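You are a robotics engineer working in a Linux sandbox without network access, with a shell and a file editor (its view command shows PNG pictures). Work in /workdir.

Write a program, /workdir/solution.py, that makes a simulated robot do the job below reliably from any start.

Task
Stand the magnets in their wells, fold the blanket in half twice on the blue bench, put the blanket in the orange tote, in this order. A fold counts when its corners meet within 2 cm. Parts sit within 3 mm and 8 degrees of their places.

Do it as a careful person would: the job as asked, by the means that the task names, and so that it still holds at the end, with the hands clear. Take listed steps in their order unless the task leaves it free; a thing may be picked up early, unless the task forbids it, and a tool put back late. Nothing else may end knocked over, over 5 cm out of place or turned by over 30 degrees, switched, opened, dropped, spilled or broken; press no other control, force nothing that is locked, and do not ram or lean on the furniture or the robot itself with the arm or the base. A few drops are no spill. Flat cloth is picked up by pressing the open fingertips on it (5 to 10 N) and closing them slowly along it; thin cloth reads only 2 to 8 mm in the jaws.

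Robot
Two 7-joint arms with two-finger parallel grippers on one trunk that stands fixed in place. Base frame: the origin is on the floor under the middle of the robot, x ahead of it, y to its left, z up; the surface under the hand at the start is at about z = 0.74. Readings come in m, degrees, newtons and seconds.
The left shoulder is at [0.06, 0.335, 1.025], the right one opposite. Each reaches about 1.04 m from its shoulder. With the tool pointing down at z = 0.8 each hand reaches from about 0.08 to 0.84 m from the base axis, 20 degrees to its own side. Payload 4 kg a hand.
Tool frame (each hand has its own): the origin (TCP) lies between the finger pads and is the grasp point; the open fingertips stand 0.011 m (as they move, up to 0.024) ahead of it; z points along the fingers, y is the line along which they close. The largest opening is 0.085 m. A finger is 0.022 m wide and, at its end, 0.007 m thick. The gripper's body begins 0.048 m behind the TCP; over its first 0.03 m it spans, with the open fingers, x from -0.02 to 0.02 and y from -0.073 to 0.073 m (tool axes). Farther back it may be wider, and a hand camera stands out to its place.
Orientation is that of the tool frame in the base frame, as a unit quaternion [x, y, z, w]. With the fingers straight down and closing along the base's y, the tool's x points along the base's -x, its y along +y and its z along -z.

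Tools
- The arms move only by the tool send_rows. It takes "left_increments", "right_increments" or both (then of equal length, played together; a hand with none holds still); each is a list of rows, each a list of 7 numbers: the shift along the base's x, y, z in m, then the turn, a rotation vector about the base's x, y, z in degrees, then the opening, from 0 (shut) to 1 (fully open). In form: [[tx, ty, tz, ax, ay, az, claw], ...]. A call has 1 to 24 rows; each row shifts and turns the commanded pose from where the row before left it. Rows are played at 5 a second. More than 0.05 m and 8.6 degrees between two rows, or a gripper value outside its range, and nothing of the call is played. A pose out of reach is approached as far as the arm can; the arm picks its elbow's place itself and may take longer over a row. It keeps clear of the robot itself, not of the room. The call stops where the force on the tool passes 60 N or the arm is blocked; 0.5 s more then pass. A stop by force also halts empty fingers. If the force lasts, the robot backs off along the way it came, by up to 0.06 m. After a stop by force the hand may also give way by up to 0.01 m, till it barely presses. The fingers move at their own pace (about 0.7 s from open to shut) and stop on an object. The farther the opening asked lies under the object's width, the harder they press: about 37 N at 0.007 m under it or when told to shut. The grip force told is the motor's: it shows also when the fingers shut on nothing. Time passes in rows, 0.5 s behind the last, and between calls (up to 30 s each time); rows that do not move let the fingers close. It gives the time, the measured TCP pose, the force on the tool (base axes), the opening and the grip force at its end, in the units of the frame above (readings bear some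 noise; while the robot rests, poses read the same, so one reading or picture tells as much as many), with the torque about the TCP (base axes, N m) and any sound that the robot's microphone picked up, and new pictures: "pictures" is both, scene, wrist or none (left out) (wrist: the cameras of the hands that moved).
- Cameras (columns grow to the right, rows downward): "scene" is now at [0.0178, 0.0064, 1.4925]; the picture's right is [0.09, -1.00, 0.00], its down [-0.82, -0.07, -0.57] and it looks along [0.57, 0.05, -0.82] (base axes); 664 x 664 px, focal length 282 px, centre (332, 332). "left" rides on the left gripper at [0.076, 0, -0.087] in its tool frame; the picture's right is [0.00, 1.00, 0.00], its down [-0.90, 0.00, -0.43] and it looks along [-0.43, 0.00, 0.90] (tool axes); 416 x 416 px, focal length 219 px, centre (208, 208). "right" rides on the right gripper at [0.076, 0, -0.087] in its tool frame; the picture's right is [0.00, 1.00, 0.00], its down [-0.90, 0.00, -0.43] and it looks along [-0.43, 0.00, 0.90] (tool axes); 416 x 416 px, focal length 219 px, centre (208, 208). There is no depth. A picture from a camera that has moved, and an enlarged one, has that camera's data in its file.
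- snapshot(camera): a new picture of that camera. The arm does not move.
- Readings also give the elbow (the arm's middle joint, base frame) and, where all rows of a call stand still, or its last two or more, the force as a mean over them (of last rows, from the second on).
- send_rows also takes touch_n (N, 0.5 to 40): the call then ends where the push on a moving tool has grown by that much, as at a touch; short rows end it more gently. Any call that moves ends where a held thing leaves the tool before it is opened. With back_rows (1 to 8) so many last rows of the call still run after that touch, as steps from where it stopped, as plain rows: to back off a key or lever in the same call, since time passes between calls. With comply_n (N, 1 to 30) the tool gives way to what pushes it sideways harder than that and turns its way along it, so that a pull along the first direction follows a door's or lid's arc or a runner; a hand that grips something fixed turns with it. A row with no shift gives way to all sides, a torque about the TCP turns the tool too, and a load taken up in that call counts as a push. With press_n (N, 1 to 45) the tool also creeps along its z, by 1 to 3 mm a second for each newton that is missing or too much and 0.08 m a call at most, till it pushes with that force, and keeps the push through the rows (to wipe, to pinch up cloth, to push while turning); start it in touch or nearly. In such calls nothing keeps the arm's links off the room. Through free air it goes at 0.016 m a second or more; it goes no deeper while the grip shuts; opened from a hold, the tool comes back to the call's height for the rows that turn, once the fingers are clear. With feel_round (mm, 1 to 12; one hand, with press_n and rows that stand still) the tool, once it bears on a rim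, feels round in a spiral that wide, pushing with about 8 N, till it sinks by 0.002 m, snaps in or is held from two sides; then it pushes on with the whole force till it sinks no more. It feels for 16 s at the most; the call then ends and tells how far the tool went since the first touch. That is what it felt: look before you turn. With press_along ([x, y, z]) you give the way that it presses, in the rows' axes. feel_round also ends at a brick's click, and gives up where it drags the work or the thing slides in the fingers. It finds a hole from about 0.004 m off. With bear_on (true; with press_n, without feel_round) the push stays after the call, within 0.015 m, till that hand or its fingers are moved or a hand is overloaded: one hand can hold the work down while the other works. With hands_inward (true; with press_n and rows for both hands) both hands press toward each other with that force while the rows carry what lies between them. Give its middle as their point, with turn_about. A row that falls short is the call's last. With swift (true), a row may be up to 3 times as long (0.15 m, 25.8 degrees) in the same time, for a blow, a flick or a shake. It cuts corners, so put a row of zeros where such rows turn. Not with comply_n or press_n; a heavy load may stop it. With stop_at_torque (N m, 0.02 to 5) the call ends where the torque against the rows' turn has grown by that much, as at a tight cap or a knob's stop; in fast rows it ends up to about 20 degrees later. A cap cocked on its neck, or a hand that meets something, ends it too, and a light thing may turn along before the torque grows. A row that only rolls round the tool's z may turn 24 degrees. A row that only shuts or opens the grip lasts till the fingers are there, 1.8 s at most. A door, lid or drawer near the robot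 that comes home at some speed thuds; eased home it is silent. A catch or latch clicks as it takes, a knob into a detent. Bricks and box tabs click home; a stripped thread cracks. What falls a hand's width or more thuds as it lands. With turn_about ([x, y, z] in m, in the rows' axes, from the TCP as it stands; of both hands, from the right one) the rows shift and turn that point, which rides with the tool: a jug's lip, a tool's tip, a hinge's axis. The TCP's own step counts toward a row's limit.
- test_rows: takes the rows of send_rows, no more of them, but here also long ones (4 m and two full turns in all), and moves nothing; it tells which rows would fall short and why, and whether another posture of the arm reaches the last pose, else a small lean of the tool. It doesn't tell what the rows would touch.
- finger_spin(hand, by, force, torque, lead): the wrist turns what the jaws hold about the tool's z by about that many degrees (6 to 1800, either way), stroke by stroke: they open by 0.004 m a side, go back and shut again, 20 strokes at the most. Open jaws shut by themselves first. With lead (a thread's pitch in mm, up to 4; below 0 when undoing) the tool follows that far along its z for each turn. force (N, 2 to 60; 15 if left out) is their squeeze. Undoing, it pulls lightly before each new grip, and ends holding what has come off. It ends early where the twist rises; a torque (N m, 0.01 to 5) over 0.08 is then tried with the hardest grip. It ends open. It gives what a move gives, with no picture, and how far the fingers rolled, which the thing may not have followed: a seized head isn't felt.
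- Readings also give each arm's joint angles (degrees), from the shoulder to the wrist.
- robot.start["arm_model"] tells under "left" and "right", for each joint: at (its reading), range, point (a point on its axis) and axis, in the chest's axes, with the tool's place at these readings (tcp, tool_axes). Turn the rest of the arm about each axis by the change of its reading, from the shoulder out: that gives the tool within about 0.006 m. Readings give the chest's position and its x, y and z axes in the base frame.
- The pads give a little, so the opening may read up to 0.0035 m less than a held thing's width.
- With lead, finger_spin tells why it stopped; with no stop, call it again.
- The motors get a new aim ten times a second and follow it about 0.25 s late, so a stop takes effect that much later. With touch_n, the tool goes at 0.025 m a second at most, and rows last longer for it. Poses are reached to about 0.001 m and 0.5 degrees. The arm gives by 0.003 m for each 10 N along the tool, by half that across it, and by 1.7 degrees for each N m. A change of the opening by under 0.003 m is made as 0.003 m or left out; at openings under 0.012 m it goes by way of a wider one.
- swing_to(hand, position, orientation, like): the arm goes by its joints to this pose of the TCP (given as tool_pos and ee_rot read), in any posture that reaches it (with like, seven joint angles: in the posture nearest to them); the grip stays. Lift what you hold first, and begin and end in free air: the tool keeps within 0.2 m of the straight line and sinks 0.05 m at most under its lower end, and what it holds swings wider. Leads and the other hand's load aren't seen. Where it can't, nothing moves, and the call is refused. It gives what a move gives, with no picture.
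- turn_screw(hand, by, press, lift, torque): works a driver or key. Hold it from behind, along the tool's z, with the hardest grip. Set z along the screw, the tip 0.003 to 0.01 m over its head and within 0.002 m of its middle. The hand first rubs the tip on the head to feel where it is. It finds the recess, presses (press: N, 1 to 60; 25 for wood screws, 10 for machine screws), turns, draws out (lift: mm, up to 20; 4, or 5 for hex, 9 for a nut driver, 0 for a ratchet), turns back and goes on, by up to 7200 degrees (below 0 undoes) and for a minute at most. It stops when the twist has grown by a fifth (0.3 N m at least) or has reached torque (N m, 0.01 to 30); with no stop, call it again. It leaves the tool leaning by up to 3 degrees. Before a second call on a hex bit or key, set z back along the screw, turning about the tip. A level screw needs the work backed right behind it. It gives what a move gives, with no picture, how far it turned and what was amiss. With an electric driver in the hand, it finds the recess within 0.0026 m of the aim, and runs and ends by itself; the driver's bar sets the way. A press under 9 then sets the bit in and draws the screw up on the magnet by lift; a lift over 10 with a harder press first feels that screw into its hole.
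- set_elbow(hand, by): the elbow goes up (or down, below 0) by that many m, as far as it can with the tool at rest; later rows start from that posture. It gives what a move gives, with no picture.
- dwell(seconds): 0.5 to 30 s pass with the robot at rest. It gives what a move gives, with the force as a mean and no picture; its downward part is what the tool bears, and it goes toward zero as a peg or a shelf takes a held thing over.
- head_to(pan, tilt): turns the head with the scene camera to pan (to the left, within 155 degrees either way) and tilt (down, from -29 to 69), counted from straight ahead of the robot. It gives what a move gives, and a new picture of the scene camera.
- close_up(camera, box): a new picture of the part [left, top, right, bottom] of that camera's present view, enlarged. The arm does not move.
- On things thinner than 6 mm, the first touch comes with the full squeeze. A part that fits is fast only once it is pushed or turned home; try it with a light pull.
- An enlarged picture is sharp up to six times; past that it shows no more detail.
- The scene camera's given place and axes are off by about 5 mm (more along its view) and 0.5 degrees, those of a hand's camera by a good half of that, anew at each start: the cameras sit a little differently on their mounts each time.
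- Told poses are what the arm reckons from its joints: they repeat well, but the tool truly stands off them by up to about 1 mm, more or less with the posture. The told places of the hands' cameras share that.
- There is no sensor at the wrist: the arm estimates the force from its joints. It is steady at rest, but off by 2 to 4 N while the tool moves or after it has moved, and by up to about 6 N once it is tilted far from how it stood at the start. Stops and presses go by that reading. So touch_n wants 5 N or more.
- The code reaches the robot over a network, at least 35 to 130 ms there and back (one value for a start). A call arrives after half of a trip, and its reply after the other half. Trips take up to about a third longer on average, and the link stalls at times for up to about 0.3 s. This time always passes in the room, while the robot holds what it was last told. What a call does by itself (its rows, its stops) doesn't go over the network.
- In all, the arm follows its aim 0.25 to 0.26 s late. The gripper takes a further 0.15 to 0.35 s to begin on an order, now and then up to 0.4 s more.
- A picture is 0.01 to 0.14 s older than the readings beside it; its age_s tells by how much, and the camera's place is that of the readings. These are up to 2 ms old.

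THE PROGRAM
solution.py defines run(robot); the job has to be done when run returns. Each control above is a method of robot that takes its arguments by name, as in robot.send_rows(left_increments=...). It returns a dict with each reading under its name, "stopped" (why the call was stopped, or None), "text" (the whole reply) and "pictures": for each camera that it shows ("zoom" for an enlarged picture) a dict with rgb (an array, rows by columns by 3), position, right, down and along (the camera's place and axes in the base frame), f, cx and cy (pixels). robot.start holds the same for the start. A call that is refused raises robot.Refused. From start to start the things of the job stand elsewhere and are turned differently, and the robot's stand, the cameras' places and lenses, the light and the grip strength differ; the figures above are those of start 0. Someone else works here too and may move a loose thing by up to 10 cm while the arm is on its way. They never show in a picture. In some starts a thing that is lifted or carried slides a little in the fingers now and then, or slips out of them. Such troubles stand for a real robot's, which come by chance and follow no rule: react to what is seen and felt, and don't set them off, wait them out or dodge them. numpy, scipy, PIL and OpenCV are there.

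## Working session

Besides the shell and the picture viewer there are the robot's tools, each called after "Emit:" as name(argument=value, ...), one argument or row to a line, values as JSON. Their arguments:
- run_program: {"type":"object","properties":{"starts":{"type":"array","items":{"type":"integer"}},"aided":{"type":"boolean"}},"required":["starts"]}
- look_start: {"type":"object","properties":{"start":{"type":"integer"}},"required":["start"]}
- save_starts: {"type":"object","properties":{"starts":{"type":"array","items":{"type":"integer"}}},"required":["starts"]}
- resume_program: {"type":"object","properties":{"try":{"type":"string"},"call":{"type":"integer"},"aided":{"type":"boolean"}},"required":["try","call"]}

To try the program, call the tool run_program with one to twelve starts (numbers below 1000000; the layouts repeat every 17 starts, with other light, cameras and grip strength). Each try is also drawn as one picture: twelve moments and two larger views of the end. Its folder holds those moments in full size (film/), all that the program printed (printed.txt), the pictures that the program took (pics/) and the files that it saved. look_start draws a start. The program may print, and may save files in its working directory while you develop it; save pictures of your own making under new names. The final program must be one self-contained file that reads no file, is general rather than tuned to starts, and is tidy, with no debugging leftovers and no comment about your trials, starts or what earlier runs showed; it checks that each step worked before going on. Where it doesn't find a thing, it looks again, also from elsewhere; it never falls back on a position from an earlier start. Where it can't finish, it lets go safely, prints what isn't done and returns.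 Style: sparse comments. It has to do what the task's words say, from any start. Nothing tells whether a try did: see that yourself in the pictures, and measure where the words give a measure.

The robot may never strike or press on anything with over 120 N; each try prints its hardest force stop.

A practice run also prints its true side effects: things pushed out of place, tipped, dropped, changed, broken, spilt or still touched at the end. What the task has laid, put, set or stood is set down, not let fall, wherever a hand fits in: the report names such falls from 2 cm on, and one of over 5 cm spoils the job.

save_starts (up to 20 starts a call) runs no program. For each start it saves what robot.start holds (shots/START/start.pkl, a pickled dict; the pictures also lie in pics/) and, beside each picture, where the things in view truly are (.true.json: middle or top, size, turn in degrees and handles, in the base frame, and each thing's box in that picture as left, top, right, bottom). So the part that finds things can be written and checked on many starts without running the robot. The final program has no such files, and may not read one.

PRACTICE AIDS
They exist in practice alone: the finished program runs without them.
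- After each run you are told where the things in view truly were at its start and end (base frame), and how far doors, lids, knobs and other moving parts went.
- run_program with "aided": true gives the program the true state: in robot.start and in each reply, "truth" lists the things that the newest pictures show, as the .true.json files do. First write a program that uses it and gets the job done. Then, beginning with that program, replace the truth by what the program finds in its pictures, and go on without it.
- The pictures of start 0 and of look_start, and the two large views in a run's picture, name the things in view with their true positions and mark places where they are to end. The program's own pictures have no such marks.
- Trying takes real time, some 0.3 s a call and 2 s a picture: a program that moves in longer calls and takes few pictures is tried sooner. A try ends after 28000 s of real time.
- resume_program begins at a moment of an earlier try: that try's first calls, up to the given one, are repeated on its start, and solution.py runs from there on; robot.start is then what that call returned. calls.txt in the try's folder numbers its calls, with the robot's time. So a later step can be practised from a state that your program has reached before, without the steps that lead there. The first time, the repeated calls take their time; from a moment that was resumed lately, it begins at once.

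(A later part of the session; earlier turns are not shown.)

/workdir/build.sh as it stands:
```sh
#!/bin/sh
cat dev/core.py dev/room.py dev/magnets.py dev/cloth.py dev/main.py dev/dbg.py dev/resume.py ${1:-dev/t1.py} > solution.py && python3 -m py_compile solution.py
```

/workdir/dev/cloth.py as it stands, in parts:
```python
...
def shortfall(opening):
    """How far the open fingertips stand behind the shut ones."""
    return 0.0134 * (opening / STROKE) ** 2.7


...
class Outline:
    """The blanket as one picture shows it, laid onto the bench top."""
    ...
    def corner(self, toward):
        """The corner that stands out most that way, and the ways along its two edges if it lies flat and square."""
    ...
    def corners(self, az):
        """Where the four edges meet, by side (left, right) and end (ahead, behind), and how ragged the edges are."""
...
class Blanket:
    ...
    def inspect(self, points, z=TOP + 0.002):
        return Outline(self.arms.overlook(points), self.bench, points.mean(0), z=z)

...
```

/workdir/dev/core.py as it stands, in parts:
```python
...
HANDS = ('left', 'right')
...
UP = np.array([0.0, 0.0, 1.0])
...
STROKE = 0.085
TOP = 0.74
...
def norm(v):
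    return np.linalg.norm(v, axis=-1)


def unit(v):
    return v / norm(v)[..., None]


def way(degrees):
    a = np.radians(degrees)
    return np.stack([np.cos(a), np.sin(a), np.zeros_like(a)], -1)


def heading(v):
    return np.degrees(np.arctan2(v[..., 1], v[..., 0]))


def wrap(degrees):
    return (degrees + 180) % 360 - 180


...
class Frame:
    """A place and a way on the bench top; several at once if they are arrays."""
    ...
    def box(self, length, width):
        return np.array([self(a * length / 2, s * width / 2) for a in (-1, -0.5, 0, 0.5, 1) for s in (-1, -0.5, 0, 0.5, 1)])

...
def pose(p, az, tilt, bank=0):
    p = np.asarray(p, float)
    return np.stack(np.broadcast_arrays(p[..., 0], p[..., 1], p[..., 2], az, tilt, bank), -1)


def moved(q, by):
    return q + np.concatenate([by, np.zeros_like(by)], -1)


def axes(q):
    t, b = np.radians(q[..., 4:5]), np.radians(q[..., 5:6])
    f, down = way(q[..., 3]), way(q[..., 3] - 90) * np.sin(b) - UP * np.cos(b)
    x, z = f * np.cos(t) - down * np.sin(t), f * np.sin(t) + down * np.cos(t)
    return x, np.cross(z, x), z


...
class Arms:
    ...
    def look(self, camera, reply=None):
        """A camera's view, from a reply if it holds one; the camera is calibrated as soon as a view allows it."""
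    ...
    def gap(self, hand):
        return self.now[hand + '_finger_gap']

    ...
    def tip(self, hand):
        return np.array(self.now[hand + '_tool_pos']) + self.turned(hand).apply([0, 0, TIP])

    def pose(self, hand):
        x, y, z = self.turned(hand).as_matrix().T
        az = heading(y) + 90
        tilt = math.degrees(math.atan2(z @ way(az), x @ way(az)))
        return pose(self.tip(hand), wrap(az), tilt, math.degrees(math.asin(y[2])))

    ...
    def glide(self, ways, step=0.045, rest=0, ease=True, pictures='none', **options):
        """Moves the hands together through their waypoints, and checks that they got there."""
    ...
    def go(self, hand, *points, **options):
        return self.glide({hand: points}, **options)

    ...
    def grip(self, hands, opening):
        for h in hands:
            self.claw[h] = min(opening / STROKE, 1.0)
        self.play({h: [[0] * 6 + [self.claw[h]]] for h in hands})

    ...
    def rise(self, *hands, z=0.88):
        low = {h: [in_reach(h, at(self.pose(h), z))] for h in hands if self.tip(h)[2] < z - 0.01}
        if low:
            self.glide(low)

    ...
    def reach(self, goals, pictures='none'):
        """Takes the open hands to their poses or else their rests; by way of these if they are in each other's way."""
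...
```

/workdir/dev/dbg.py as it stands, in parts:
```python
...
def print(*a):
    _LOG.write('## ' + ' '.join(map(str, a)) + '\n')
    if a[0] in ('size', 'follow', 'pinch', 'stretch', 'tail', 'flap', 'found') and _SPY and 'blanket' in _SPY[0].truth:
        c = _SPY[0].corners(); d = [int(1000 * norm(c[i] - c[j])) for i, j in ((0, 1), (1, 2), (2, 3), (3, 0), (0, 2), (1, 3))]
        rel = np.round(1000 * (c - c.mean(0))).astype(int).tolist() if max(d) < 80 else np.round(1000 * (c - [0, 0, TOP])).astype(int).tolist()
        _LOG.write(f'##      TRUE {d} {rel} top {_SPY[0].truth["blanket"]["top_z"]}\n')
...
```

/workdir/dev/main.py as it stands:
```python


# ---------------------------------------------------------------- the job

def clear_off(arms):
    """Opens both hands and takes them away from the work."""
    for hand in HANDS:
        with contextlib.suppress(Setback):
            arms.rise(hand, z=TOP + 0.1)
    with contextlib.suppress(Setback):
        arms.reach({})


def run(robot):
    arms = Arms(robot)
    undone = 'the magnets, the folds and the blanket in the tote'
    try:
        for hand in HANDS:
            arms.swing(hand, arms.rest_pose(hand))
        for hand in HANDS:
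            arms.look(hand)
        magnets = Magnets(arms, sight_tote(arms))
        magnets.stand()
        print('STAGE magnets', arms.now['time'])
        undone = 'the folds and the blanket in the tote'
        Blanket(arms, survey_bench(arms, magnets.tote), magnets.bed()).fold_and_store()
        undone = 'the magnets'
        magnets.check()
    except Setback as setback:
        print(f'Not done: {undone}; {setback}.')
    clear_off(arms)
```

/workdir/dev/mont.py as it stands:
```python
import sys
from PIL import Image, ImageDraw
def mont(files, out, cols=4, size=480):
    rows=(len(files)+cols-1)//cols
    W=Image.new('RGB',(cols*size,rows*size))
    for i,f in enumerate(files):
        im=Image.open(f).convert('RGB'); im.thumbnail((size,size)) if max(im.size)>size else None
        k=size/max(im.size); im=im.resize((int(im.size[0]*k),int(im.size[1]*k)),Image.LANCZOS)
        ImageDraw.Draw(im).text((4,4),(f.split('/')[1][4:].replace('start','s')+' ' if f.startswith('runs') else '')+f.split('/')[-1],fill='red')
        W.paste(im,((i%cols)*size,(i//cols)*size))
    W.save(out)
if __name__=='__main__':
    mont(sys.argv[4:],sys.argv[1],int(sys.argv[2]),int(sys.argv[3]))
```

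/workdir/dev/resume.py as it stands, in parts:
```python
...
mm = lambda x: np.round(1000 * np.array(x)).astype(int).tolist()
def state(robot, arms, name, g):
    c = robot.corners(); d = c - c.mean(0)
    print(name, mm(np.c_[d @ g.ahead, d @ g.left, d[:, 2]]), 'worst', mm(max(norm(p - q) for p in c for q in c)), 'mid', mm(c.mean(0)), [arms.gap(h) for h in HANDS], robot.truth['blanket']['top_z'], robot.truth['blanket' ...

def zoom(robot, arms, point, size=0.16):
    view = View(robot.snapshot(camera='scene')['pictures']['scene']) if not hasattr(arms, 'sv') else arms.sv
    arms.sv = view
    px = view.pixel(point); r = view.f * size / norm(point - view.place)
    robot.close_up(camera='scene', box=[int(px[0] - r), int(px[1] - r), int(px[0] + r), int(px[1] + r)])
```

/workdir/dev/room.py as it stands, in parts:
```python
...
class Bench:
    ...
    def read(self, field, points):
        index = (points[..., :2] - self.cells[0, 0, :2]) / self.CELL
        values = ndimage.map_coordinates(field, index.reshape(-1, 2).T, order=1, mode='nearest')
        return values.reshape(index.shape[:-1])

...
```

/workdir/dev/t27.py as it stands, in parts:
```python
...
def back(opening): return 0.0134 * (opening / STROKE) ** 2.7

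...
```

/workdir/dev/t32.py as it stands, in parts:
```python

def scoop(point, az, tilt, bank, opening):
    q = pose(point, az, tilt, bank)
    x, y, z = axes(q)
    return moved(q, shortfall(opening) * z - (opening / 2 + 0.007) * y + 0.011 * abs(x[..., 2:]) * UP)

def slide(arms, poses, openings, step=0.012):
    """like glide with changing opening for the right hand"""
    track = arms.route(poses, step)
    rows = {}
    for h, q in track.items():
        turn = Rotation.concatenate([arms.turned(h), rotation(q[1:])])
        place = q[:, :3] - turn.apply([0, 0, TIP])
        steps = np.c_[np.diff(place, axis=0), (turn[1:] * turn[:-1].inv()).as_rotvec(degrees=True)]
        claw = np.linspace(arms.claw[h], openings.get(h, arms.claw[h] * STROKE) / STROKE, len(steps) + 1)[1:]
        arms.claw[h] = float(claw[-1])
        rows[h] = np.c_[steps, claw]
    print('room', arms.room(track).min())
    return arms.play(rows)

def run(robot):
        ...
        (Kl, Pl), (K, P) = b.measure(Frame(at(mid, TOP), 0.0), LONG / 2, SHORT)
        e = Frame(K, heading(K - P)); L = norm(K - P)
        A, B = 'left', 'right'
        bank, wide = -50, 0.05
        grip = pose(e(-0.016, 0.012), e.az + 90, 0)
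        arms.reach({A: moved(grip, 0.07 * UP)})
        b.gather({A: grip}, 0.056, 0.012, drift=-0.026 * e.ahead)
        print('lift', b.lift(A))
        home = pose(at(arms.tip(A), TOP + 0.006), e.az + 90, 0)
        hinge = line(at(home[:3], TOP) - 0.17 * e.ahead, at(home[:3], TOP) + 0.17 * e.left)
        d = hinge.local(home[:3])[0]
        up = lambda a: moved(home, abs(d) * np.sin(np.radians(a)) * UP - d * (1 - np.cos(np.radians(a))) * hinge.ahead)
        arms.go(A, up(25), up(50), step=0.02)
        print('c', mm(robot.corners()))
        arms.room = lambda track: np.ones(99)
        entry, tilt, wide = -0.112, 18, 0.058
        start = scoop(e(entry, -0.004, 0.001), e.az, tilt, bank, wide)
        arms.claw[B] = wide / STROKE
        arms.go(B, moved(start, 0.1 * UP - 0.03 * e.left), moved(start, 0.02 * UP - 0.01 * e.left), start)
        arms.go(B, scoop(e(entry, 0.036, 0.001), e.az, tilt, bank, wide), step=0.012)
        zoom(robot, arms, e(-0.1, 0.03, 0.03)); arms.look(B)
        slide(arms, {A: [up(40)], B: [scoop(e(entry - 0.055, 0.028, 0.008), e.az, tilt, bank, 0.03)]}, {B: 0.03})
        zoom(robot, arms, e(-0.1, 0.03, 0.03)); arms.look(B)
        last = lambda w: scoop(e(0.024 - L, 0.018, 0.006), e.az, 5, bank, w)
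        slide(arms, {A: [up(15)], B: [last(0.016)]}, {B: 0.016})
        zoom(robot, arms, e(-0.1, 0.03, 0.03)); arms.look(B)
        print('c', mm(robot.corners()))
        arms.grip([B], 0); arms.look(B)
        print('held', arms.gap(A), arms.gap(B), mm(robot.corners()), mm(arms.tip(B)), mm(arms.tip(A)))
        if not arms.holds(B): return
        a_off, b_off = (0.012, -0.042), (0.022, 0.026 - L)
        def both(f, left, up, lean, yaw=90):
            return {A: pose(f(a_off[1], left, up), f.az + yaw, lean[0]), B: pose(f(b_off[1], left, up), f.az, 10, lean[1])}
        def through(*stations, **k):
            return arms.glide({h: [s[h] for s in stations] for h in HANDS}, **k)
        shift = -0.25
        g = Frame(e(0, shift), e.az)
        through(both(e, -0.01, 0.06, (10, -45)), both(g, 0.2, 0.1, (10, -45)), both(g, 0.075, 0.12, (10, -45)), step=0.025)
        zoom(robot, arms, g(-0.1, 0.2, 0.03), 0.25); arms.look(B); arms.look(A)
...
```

View /workdir/v/a.png

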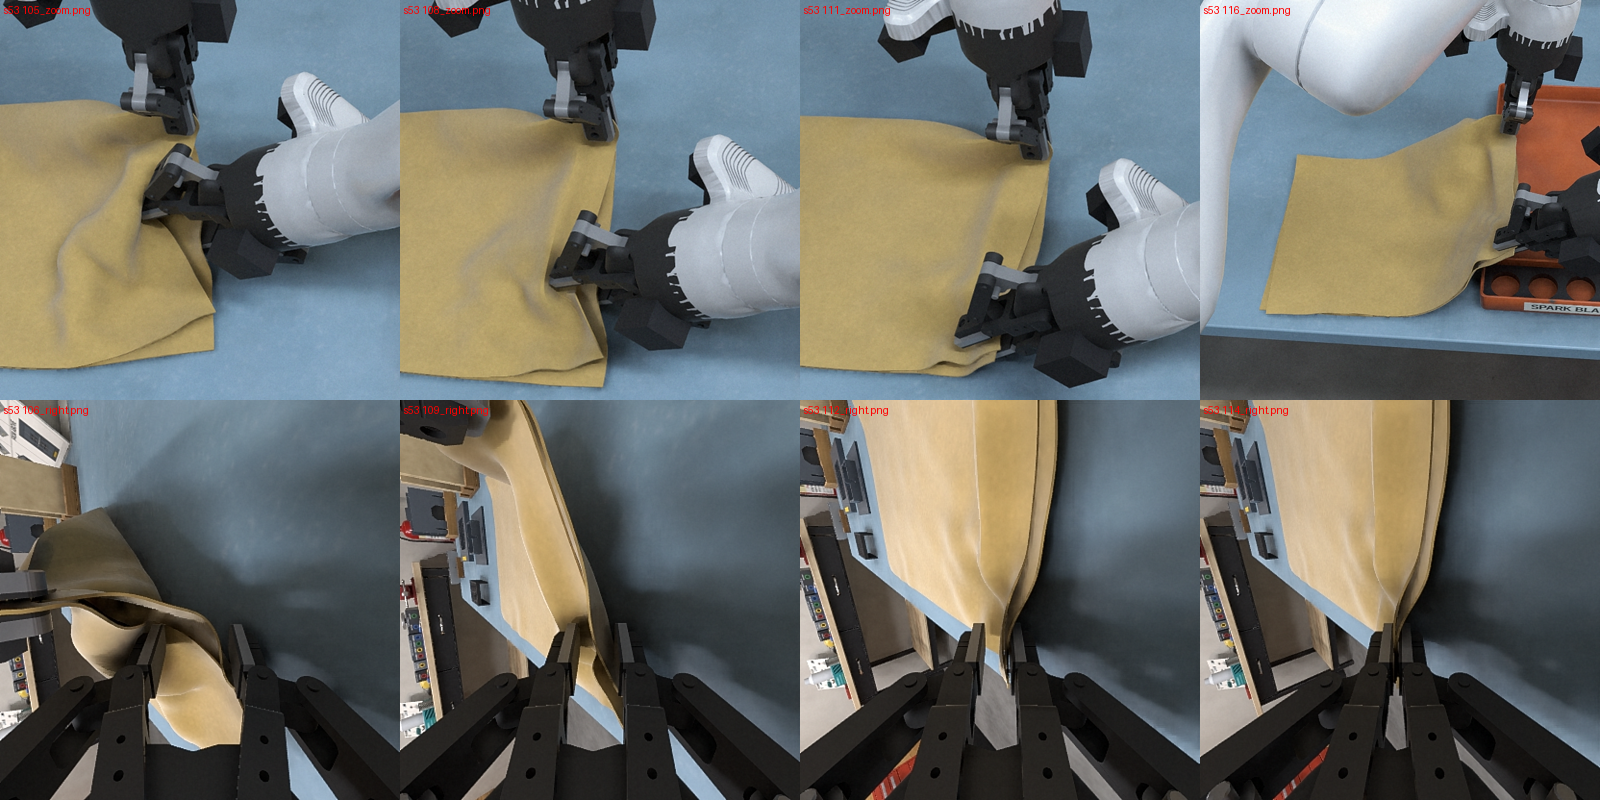

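```bash
cd /workdir && P=runs/072_start53/pics; ls $P | grep png | tr '\n' ' '; python3 dev/mont.py v/a.png 4 400 $(ls $P/*.png | tail -n +9 | grep -v '10[89]_\|11[12]_' | head -16)
```

```text
086_left.png 086_right.png 087_left.png 087_scene.png 093_left.png 093_scene.png 094_left.png 104_scene.png 105_zoom.png 106_right.png 108_zoom.png 109_right.png 111_zoom.png 112_right.png 114_right.png 116_zoom.png 117_right.png 118_left.png 121_zoom.png 122_right.png 123_left.png 125_zoom.png 126_right.png 127_left.png 129_zoom.png 130_right.png 131_left.png 
```

View /workdir/v/a.png

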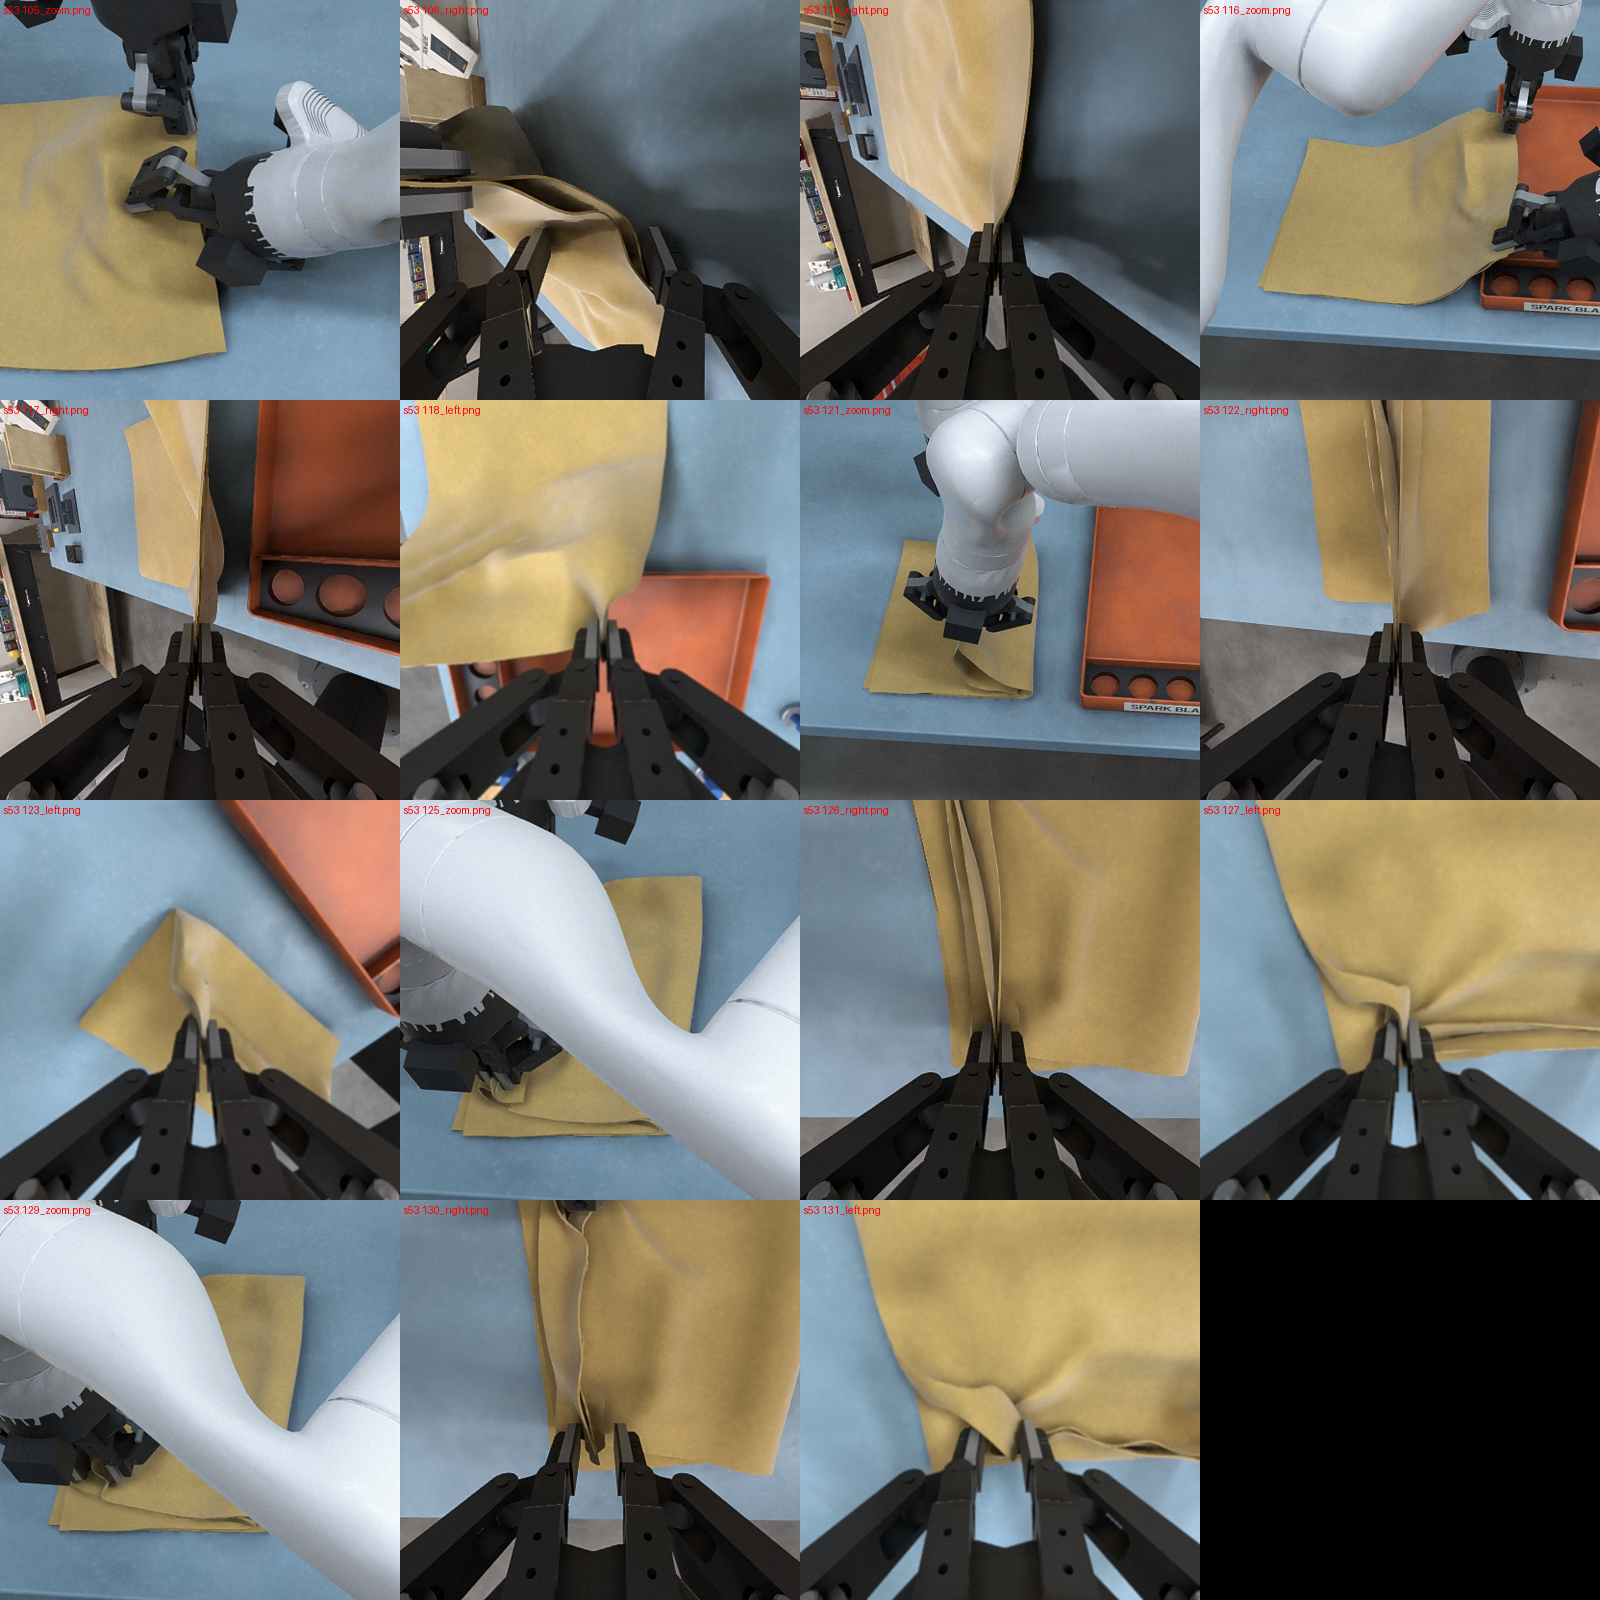

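```bash
cd /workdir && python3 - <<'EOF'
s=open('dev/t32.py').read()
s=s.replace("        zoom(robot, arms, e(-0.1, 0.03, 0.03)); arms.look(B)\n","")
head=s[:s.index("        a_off, b_off = ")]
s=head+'''        def both(k, p, az, up, lean, yaw=90, slack=0.0):
            f = Frame(k, az)
            return {A: pose(f(-0.044 - slack, 0, up), az + yaw, lean[0]), B: pose(Frame(p, az)(0.02, 0, up), az, 10, lean[1])}
        def along(f, left, up, *a):
            return both(f(0, left), f(-L, left), f.az, up, *a)
        def through(*stations, **k):
            return arms.glide({h: [s[h] for s in stations] for h in HANDS}, **k)
        g = Frame(e(0, -0.26), e.az)
        through(along(e, -0.01, 0.06, (10, -45)), along(g, 0.2, 0.1, (10, -45)), along(g, 0.075, 0.12, (10, -45)), step=0.025)
        print('dragged', arms.gap(A), arms.gap(B), mm(robot.corners()), mm(arms.tip(B)), mm(arms.tip(A)))
        reply = through(along(g, 0.1775, 0.145, (10, -25), 0, 0.015), along(g, 0.21, 0.12, (5, -15), -30, 0.022), step=0.025, pictures='wrist')
        (k, ek), (p, ep) = (Outline(arms.look(h, reply), bench, g(-0.1, 0.3), 0.3).corner(unit(g.left + s * g.ahead)) for h, s in ((A, 1), (B, -1)))
        print('mid', mm(robot.corners()), mm(k), mm(p), bool(ek), bool(ep), norm(k - p))
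        az = heading(k - p); t = Frame(k, az)
        def land(back, up, lean, yaw):
            return both(k - back[0] * t.left, p - back[1] * t.left, az, up, lean, yaw, 0.02)
        through(land((0.045, 0.05), 0.05, (0, -5), -80), land((0.012, 0.026), 0.018, (0, 0), -90), step=0.02)
        arms.look(B); arms.look(A)
        state(robot, arms, 'RES held', t)
        arms.grip(HANDS, 0.07)
        arms.look(B); arms.look(A)
        arms.rise(*HANDS, z=TOP + 0.08)
        arms.reach({}, 'both')
        zoom(robot, arms, g(-0.1, 0.27, 0.0))
        state(robot, arms, 'RES fold2', t)
        b.inspect(Frame(g(-0.12, 0.27), 0.0).box(0.3, 0.25))
    except Exception:
        print(_tb.format_exc())
'''
open('dev/t32.py','w').write(s)
EOF
./build.sh dev/t32.py
cat > dev/lg.sh <<'EOF'
#!/bin/sh
cut -c1-${3:-260} runs/$1/log.txt | grep -v '^     > \(  \|pict\|[0-9.]* times\)' | grep -v 'snapshot\|close_up\|^     c' | tail -n ${2:-30}
EOF
chmod +x dev/lg.sh
```

```text
(no output)
```

Emit:
resume_program(
  try="068_start53",
  call=62,
  aided=true,
)

```text
start 53: the program ran to its end; ended at 234 s after 20 calls; force stops 0; side effects: spark blanket is still touched; picture: runs/073_start53/film.png
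truly, at the start (base frame, m): magnet middle [0.494, -0.23, 0.757], turned -92.0 degrees; magnet middle [0.55, -0.253, 0.757], turned 2.0 degrees; magnet middle [0.622, -0.236, 0.757], turned -80.0 degrees; magnet middle [0.886, -0.148, 0.757], turned -121.0 degrees; magnet middle [0.778, -0.253, 0.757], turned -119.0 degrees; blanket middle [0.64, 0.321, 0.765], its own corners [[0.501, 0.353, 0.741], [0.606, 0.287, 0.741], [0.72, 0.382, 0.741], [0.679, 0.27, 0.756]], 19% lying open; blue bench top [0.725, 0.434, 0.74], turned 90.0 degrees; orange tote top [0.648, -0.065, 0.744], turned -90.0 degrees; small wire spool middle [0.55, -0.428, 0.769], turned -90.0 degrees; tote middle [0.62, -0.065, 0.756], turned -90.0 degrees; spool washer middle [0.66, -0.385, 0.745], turned -90.0 degrees; brake disc middle [0.66, -0.46, 0.745], turned -90.0 degrees
truly, at the end (base frame, m): magnet middle [0.494, -0.23, 0.757], turned -92.0 degrees; magnet middle [0.55, -0.253, 0.757], turned 2.0 degrees; magnet middle [0.886, -0.148, 0.757], turned -121.0 degrees; magnet middle [0.778, -0.253, 0.757], turned -119.0 degrees; blanket middle [0.523, 0.129, 0.777], its own corners [[0.413, 0.291, 0.741], [0.467, -0.034, 0.817], [0.464, -0.036, 0.823], [0.408, 0.281, 0.741]], 40% lying open; blue bench top [0.725, 0.434, 0.74], turned 90.0 degrees; tote middle [0.62, -0.065, 0.756], turned -90.0 degrees; small wire spool middle [0.55, -0.428, 0.769], turned -90.0 degrees
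```

```bash
cd /workdir; dev/lg.sh 073_start53 20; P=runs/073_start53/pics; rm v/a.png; python3 dev/mont.py v/a.png 4 400 $(ls $P/*.png | tail -n +9 | grep -v scene | head -12)
```

```text
## room 1.0
[16] send_rows slide t=227.5 real=127  | l [0.5948 0.2367 0.8176] F[-9.5, -0.1, -6.2] gap 0.0039 g30.2 q[ 14  44   9  81  -7  57 -94] | r [0.5155 0.2442 0.7735] F[14.7, 0.4, 5.4] gap 0.0304 g1.6 q[ 17  67 -45  99 -17 -25 -12]
## room 1.0
[17] send_rows slide t=229.7 real=143  | l [0.5775 0.2209 0.7769] F[0.5, -2.7, -0.5] gap 0.0039 g29.2 q[ 16  50   8  77  -8  61 -95] | r [0.4842 0.2306 0.7608] F[0.9, 2.3, 1.5] gap 0.0145 g0.1 q[ 11  69 -48  98 -13 -12 -11]
     > stopped in row 6 (left hand): the arm was blocked; the commanded pose is now the measured one
## c [[462, 558, 741], [404, 208, 742], [398, 200, 749], [455, 550, 741]]
[18] send_rows grip t=230.9 real=149  | r [0.4875 0.2283 0.7613] F[2.6, 1.4, 1.8] gap 0.0028 g29.7 q[ 11  69 -48  98 -13 -12 -11]
## held 0.0039 0.0028 [[462, 558, 741], [405, 208, 747], [399, 200, 752], [455, 550, 741]] [488, 228, 761] [577, 221, 776]
[20] send_rows through t=234.3 real=171  | l [0.5926 0.0144 0.8584] F[-34.6, -5.0, 2.7] gap 0.0048 g29.9 q[  38   60   14   40   -5   90 -119] | r [0.4887 0.0153 0.8639] F[35.4, 5.6, -2.7] gap 0.0023 g29.8 q[-18  48 -55 120 -12  -5 -10]
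## Traceback (most recent call last):
  File "solution.py", line 1813, in run
    through(along(e, -0.01, 0.06, (10, -45)), along(g, 0.2, 0.1, (10, -45)), along(g, 0.075, 0.12, (10, -45)), step=0.025)
    ~~~~~~~^^^^^^^^^^^^^^^^^^^^^^^^^^^^^^^^^^^^^^^^^^^^^^^^^^^^^^^^^^^^^^^^^^^^^^^^^^^^^^^^^^^^^^^^^^^^^^^^^^^^^^^^^^^^^^^
  File "solution.py", line 1811, in through
    return arms.glide({h: [s[h] for s in stations] for h in HANDS}, **k)
           ~~~~~~~~~~^^^^^^^^^^^^^^^^^^^^^^^^^^^^^^^^^^^^^^^^^^^^^^^^^^^
  File "solution.py", line 434, in glide
    raise Setback('a hand did not get to its place')
<run_path>.Setback: a hand did not get to its place
Traceback (most recent call last):
AttributeError: '_idat' object has no attribute 'fileno'

During handling of the above exception, another exception occurred:

Traceback (most recent call last):
  File "/workdir/dev/mont.py", line 13, in <module>
    mont(sys.argv[4:],sys.argv[1],int(sys.argv[2]),int(sys.argv[3]))
    ~~~~^^^^^^^^^^^^^^^^^^^^^^^^^^^^^^^^^^^^^^^^^^^^^^^^^^^^^^^^^^^^
  File "/workdir/dev/mont.py", line 11, in mont
    W.save(out)
    ~~~~~~^^^^^
ValueError: cannot write empty image
```

View /workdir/v/a.png

```text
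The path /workdir/v/a.png does not exist. Please provide a valid path.
```

```bash
cd /workdir && cut -c1-260 runs/073_start53/log.txt | sed -n '/^\[8\]/,/^\[19\]/p'; ls runs/073_start53/film | tr '\n' ' '
```

```text
[8] send_rows reach t=210.1 real=40  | l [0.6505 0.2169 0.8098] F[1.4, -0.9, -2.6] gap 0.0849 g0.0 q[ 15  50   9  68  -8  62 -96]
[9] send_rows gather t=211.7 real=43  | l [0.6506 0.2168 0.7416] F[0.9, -1.9, -0.7] gap 0.0559 g0.0 q[ 14  56   7  71  -8  54 -95]
[10] send_rows gather t=213.1 real=49  | l [0.6514 0.2167 0.7375] F[-0.9, -0.8, 8.3] gap 0.0564 g1.9 q[ 14  56   7  70  -8  54 -95]
[11] send_rows gather t=215.0 real=59  | l [0.6274 0.2161 0.7416] F[1.8, -1.4, 6.7] gap 0.0115 g0.4 q[ 15  53   7  78  -8  50 -95]
     c [[0.452, 0.563, 0.741], [0.444, 0.206, 0.741], [0.443, 0.199, 0.741], [0.447, 0.554, 0.741]] open 0.49 top 0.761
## pinch [(0.0115, 6.7)]
##      TRUE [357, 7, 355, 10, 364, 348] [[452, 563, 1], [444, 206, 1], [443, 199, 1], [447, 554, 1]] top 0.761
[12] send_rows lift t=217.6 real=70  | l [0.6245 0.2166 0.7613] F[1.8, -1.9, -1.8] gap 0.0044 g29.7 q[ 15  51   8  78  -8  52 -95]
     c [[0.452, 0.563, 0.741], [0.442, 0.207, 0.741], [0.441, 0.201, 0.741], [0.447, 0.554, 0.741]] open 0.49 top 0.781
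## lifted [(0.0044, 29.7)]
## lift True
[13] send_rows  t=219.8 real=80  | l [0.5949 0.2479 0.8382] F[1.6, -1.0, -1.3] gap 0.0044 g30.3 q[ 14  41   9  82  -7  58 -94]
     c [[0.452, 0.563, 0.741], [0.453, 0.206, 0.741], [0.453, 0.199, 0.741], [0.447, 0.554, 0.741]] open 0.43 top 0.858
## c [[452, 563, 741], [453, 206, 741], [453, 199, 741], [447, 554, 741]]
[14] send_rows  t=223.7 real=100  | r [0.5553 0.2277 0.768 ] F[1.6, 0.7, 2.2] gap 0.0584 g0.0 q[ 13  69 -46  94 -14 -16 -10]
[15] send_rows  t=225.7 real=114  | r [0.5567 0.267  0.7681] F[0.6, -1.2, 0.9] gap 0.0584 g0.2 q[ 18  69 -43  88 -18 -14 -10]
     c [[0.452, 0.563, 0.741], [0.47, 0.21, 0.741], [0.473, 0.206, 0.742], [0.447, 0.554, 0.741]] open 0.42 top 0.857
## room 1.0
[16] send_rows slide t=227.5 real=127  | l [0.5948 0.2367 0.8176] F[-9.5, -0.1, -6.2] gap 0.0039 g30.2 q[ 14  44   9  81  -7  57 -94] | r [0.5155 0.2442 0.7735] F[14.7, 0.4, 5.4] gap 0.0304 g1.6 q[ 17  67 -45  99 -17 -25 -12]
     c [[0.459, 0.562, 0.741], [0.437, 0.208, 0.741], [0.431, 0.2, 0.744], [0.453, 0.554, 0.741]] open 0.43 top 0.837
## room 1.0
[17] send_rows slide t=229.7 real=143  | l [0.5775 0.2209 0.7769] F[0.5, -2.7, -0.5] gap 0.0039 g29.2 q[ 16  50   8  77  -8  61 -95] | r [0.4842 0.2306 0.7608] F[0.9, 2.3, 1.5] gap 0.0145 g0.1 q[ 11  69 -48  98 -13 -12 -11]
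     > stopped in row 6 (left hand): the arm was blocked; the commanded pose is now the measured one
     c [[0.462, 0.558, 0.741], [0.404, 0.208, 0.742], [0.398, 0.2, 0.749], [0.455, 0.55, 0.741]] open 0.44 top 0.796
## c [[462, 558, 741], [404, 208, 742], [398, 200, 749], [455, 550, 741]]
[18] send_rows grip t=230.9 real=149  | r [0.4875 0.2283 0.7613] F[2.6, 1.4, 1.8] gap 0.0028 g29.7 q[ 11  69 -48  98 -13 -12 -11]
     c [[0.462, 0.558, 0.741], [0.405, 0.208, 0.747], [0.399, 0.2, 0.752], [0.455, 0.55, 0.741]] open 0.44 top 0.795
[19] snapshot look t=None real=150 right
00_180s.png 01_188s.png 02_188s.png 03_199s.png 04_199s.png 05_204s.png 06_204s.png 07_215s.png 08_215s.png 09_227s.png 10_227s.png 11_234s.png 
```

View /workdir/runs/073_start53/film.png

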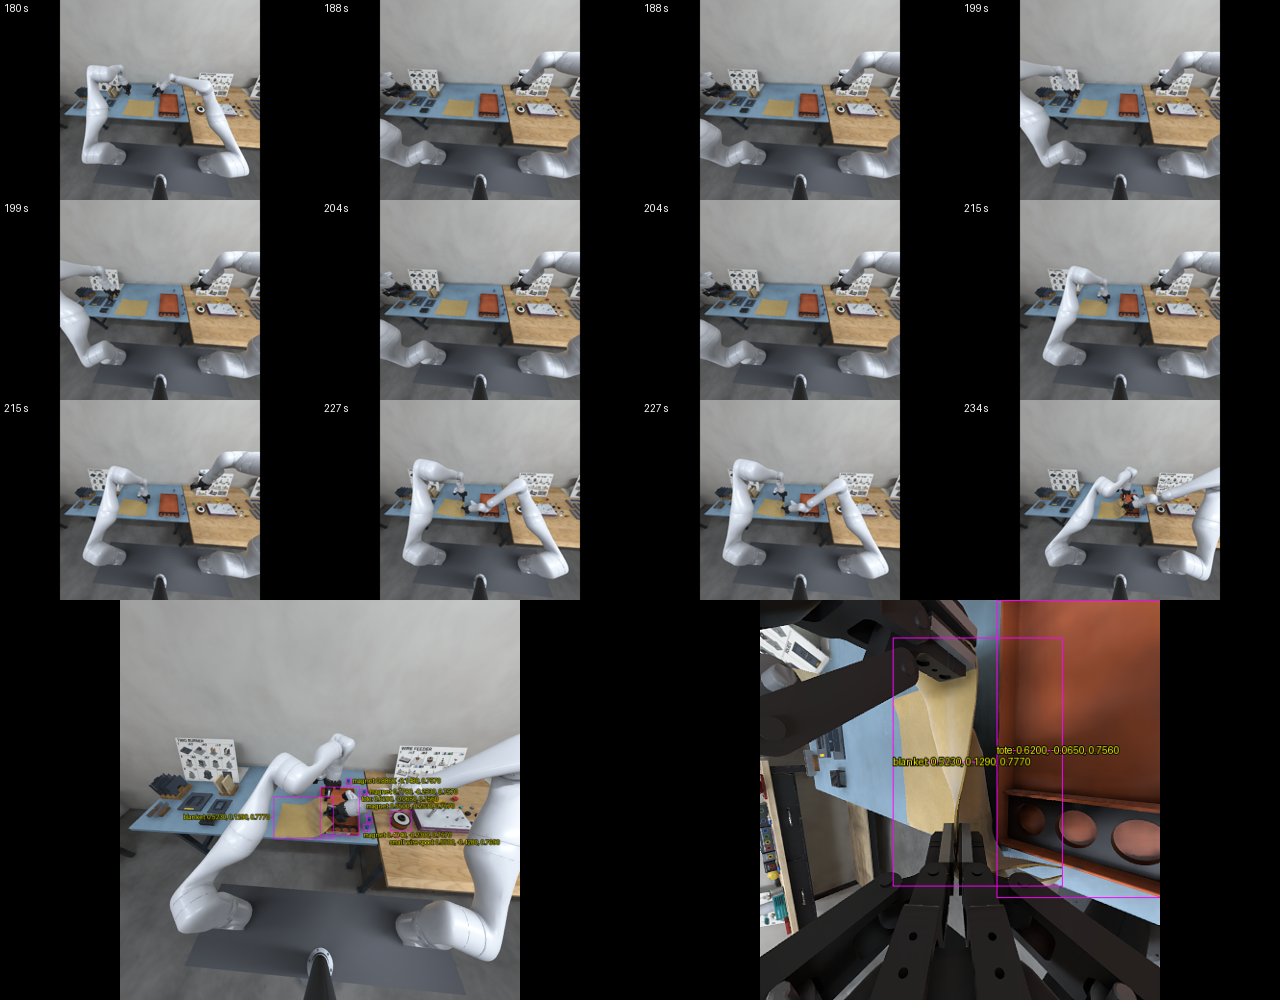

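```bash
cd /workdir && P=runs/073_start53/pics; ls $P | grep png | tr '\n' ' '; python3 dev/mont.py v/a.png 3 620 $(ls $P/*right.png | tail -1) runs/072_start53/pics/106_right.png runs/072_start53/pics/109_right.png
```

```text
086_left.png 086_right.png 087_left.png 087_scene.png 093_left.png 093_scene.png 094_left.png 108_right.png 
```

View /workdir/v/a.png

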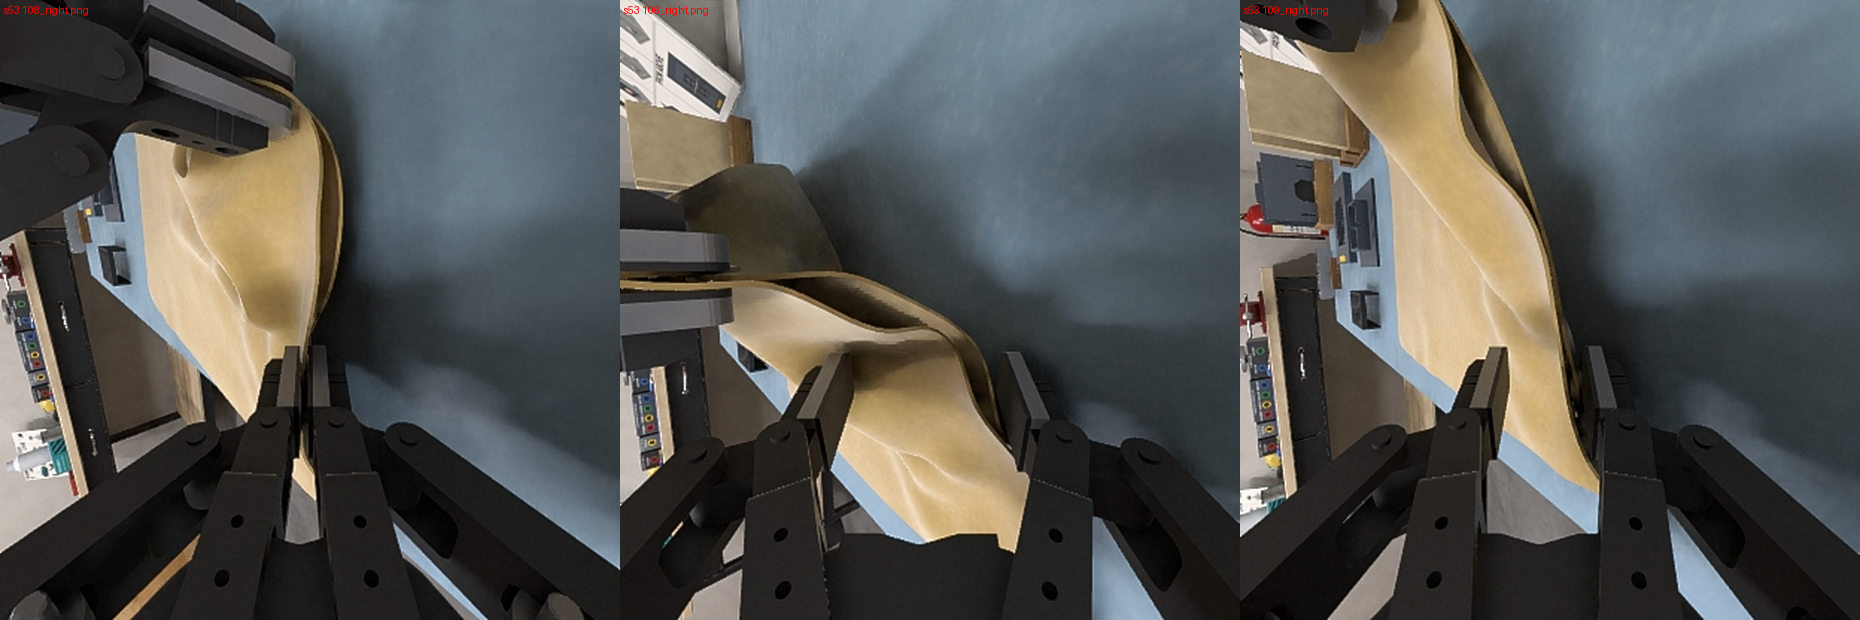

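```bash
cd /workdir && python3 - <<'EOF'
s=open('dev/t32.py').read()
s=s.replace(s[s.index("def scoop"):s.index("def slide")], '''def posed(p, y, z):
    x, az = np.cross(y, z), heading(y) + 90
    return pose(p, wrap(az), np.degrees(np.arctan2((z * way(az)).sum(-1), (x * way(az)).sum(-1))), np.degrees(np.arcsin(y[..., 2])))

def scoop(point, az, tilt, bank, opening, roll=0):
    x, y, z = axes(pose(point, az, tilt, bank))
    y = y * math.cos(math.radians(roll)) + x * math.sin(math.radians(roll))
    return posed(point + shortfall(opening) * z - opening / 2 * y, y, z)

''')
a=s.index("        home = pose("); b=s.index("        print('c', mm(robot.corners()))\n        arms.grip([B], 0)")
s=s[:a]+'''        arms.room = lambda track: np.ones(99)
        hold = lambda a, l, u: pose(e(a, l, u), e.az + 90, 0)
        arms.go(A, hold(-0.06, 0.018, 0.06), hold(-0.095, 0.03, 0.1), step=0.02)
        print('c', mm(robot.corners()))
        wide = 0.06
        arms.claw[B] = wide / STROKE
        start = scoop(e(-0.105, -0.025, 0.016), e.az, 12, bank, wide, 40)
        arms.go(B, moved(start, 0.1 * UP - 0.03 * e.left), moved(start, 0.02 * UP - 0.01 * e.left), start)
        arms.go(B, scoop(e(-0.105, 0.036, 0.014), e.az, 12, bank, wide, 40), step=0.012)
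        zoom(robot, arms, e(-0.1, 0.03, 0.03)); arms.look(B); print('c', mm(robot.corners()))
        slide(arms, {A: [hold(-0.062, 0.02, 0.075)], B: [scoop(e(-0.15, 0.028, 0.016), e.az, 10, bank, 0.045, 25)]}, {B: 0.045})
        zoom(robot, arms, e(-0.1, 0.03, 0.03)); arms.look(B); print('c', mm(robot.corners()))
        slide(arms, {A: [hold(-0.04, 0.012, 0.035)], B: [scoop(e(0.026 - L, 0.022, 0.014), e.az, 5, bank, 0.025, 5)]}, {B: 0.025})
        zoom(robot, arms, e(-0.1, 0.03, 0.03)); arms.look(B)
'''+s[b:]
s=s.replace("        arms.grip([B], 0); arms.look(B)\n","        slide(arms, {B: [scoop(e(0.026 - L, 0.022, 0.014), e.az, 5, bank, 0.0, 0)]}, {B: 0.0}, 0.005); arms.grip([B], 0)\n")
open('dev/t32.py','w').write(s)
EOF
./build.sh dev/t32.py
```

```text
(no output)
```

Emit:
resume_program(
  try="068_start53",
  call=62,
  aided=true,
)

```text
start 53: the program ran to its end; ended at 256 s after 38 calls; force stops 0; side effects: none; picture: runs/074_start53/film.png
truly, at the start (base frame, m): magnet middle [0.494, -0.23, 0.757], turned -92.0 degrees; magnet middle [0.55, -0.253, 0.757], turned 2.0 degrees; magnet middle [0.622, -0.236, 0.757], turned -80.0 degrees; magnet middle [0.886, -0.148, 0.757], turned -121.0 degrees; magnet middle [0.778, -0.253, 0.757], turned -119.0 degrees; blanket middle [0.64, 0.321, 0.765], its own corners [[0.501, 0.353, 0.741], [0.606, 0.287, 0.741], [0.72, 0.382, 0.741], [0.679, 0.27, 0.756]], 19% lying open; blue bench top [0.725, 0.434, 0.74], turned 90.0 degrees; orange tote top [0.648, -0.065, 0.744], turned -90.0 degrees; small wire spool middle [0.55, -0.428, 0.769], turned -90.0 degrees; tote middle [0.62, -0.065, 0.756], turned -90.0 degrees; spool washer middle [0.66, -0.385, 0.745], turned -90.0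 degrees; brake disc middle [0.66, -0.46, 0.745], turned -90.0 degrees
truly, at the end (base frame, m): magnet middle [0.494, -0.23, 0.757], turned -92.0 degrees; magnet middle [0.55, -0.253, 0.757], turned 2.0 degrees; magnet middle [0.622, -0.236, 0.757], turned -80.0 degrees; magnet middle [0.886, -0.148, 0.757], turned -121.0 degrees; magnet middle [0.778, -0.253, 0.757], turned -119.0 degrees; blanket middle [0.592, 0.272, 0.746], its own corners [[0.474, 0.331, 0.741], [0.508, 0.386, 0.747], [0.513, 0.392, 0.746], [0.469, 0.322, 0.742]], 26% lying open; blue bench top [0.725, 0.434, 0.74], turned 90.0 degrees; orange tote top [0.648, -0.065, 0.744], turned -90.0 degrees; small wire spool middle [0.55, -0.428, 0.769], turned -90.0 degrees; tote middle [0.62, -0.065, 0.756], turned -90.0 degrees; spool washer middle [0.66, -0.385, 0.745], turned -90.0 degrees; brake disc middle [0.66, -0.46, 0.745], turned -90.0 degrees; brake spring middle [0.71, -0.525, 0.75], turned -90.0 degrees
```

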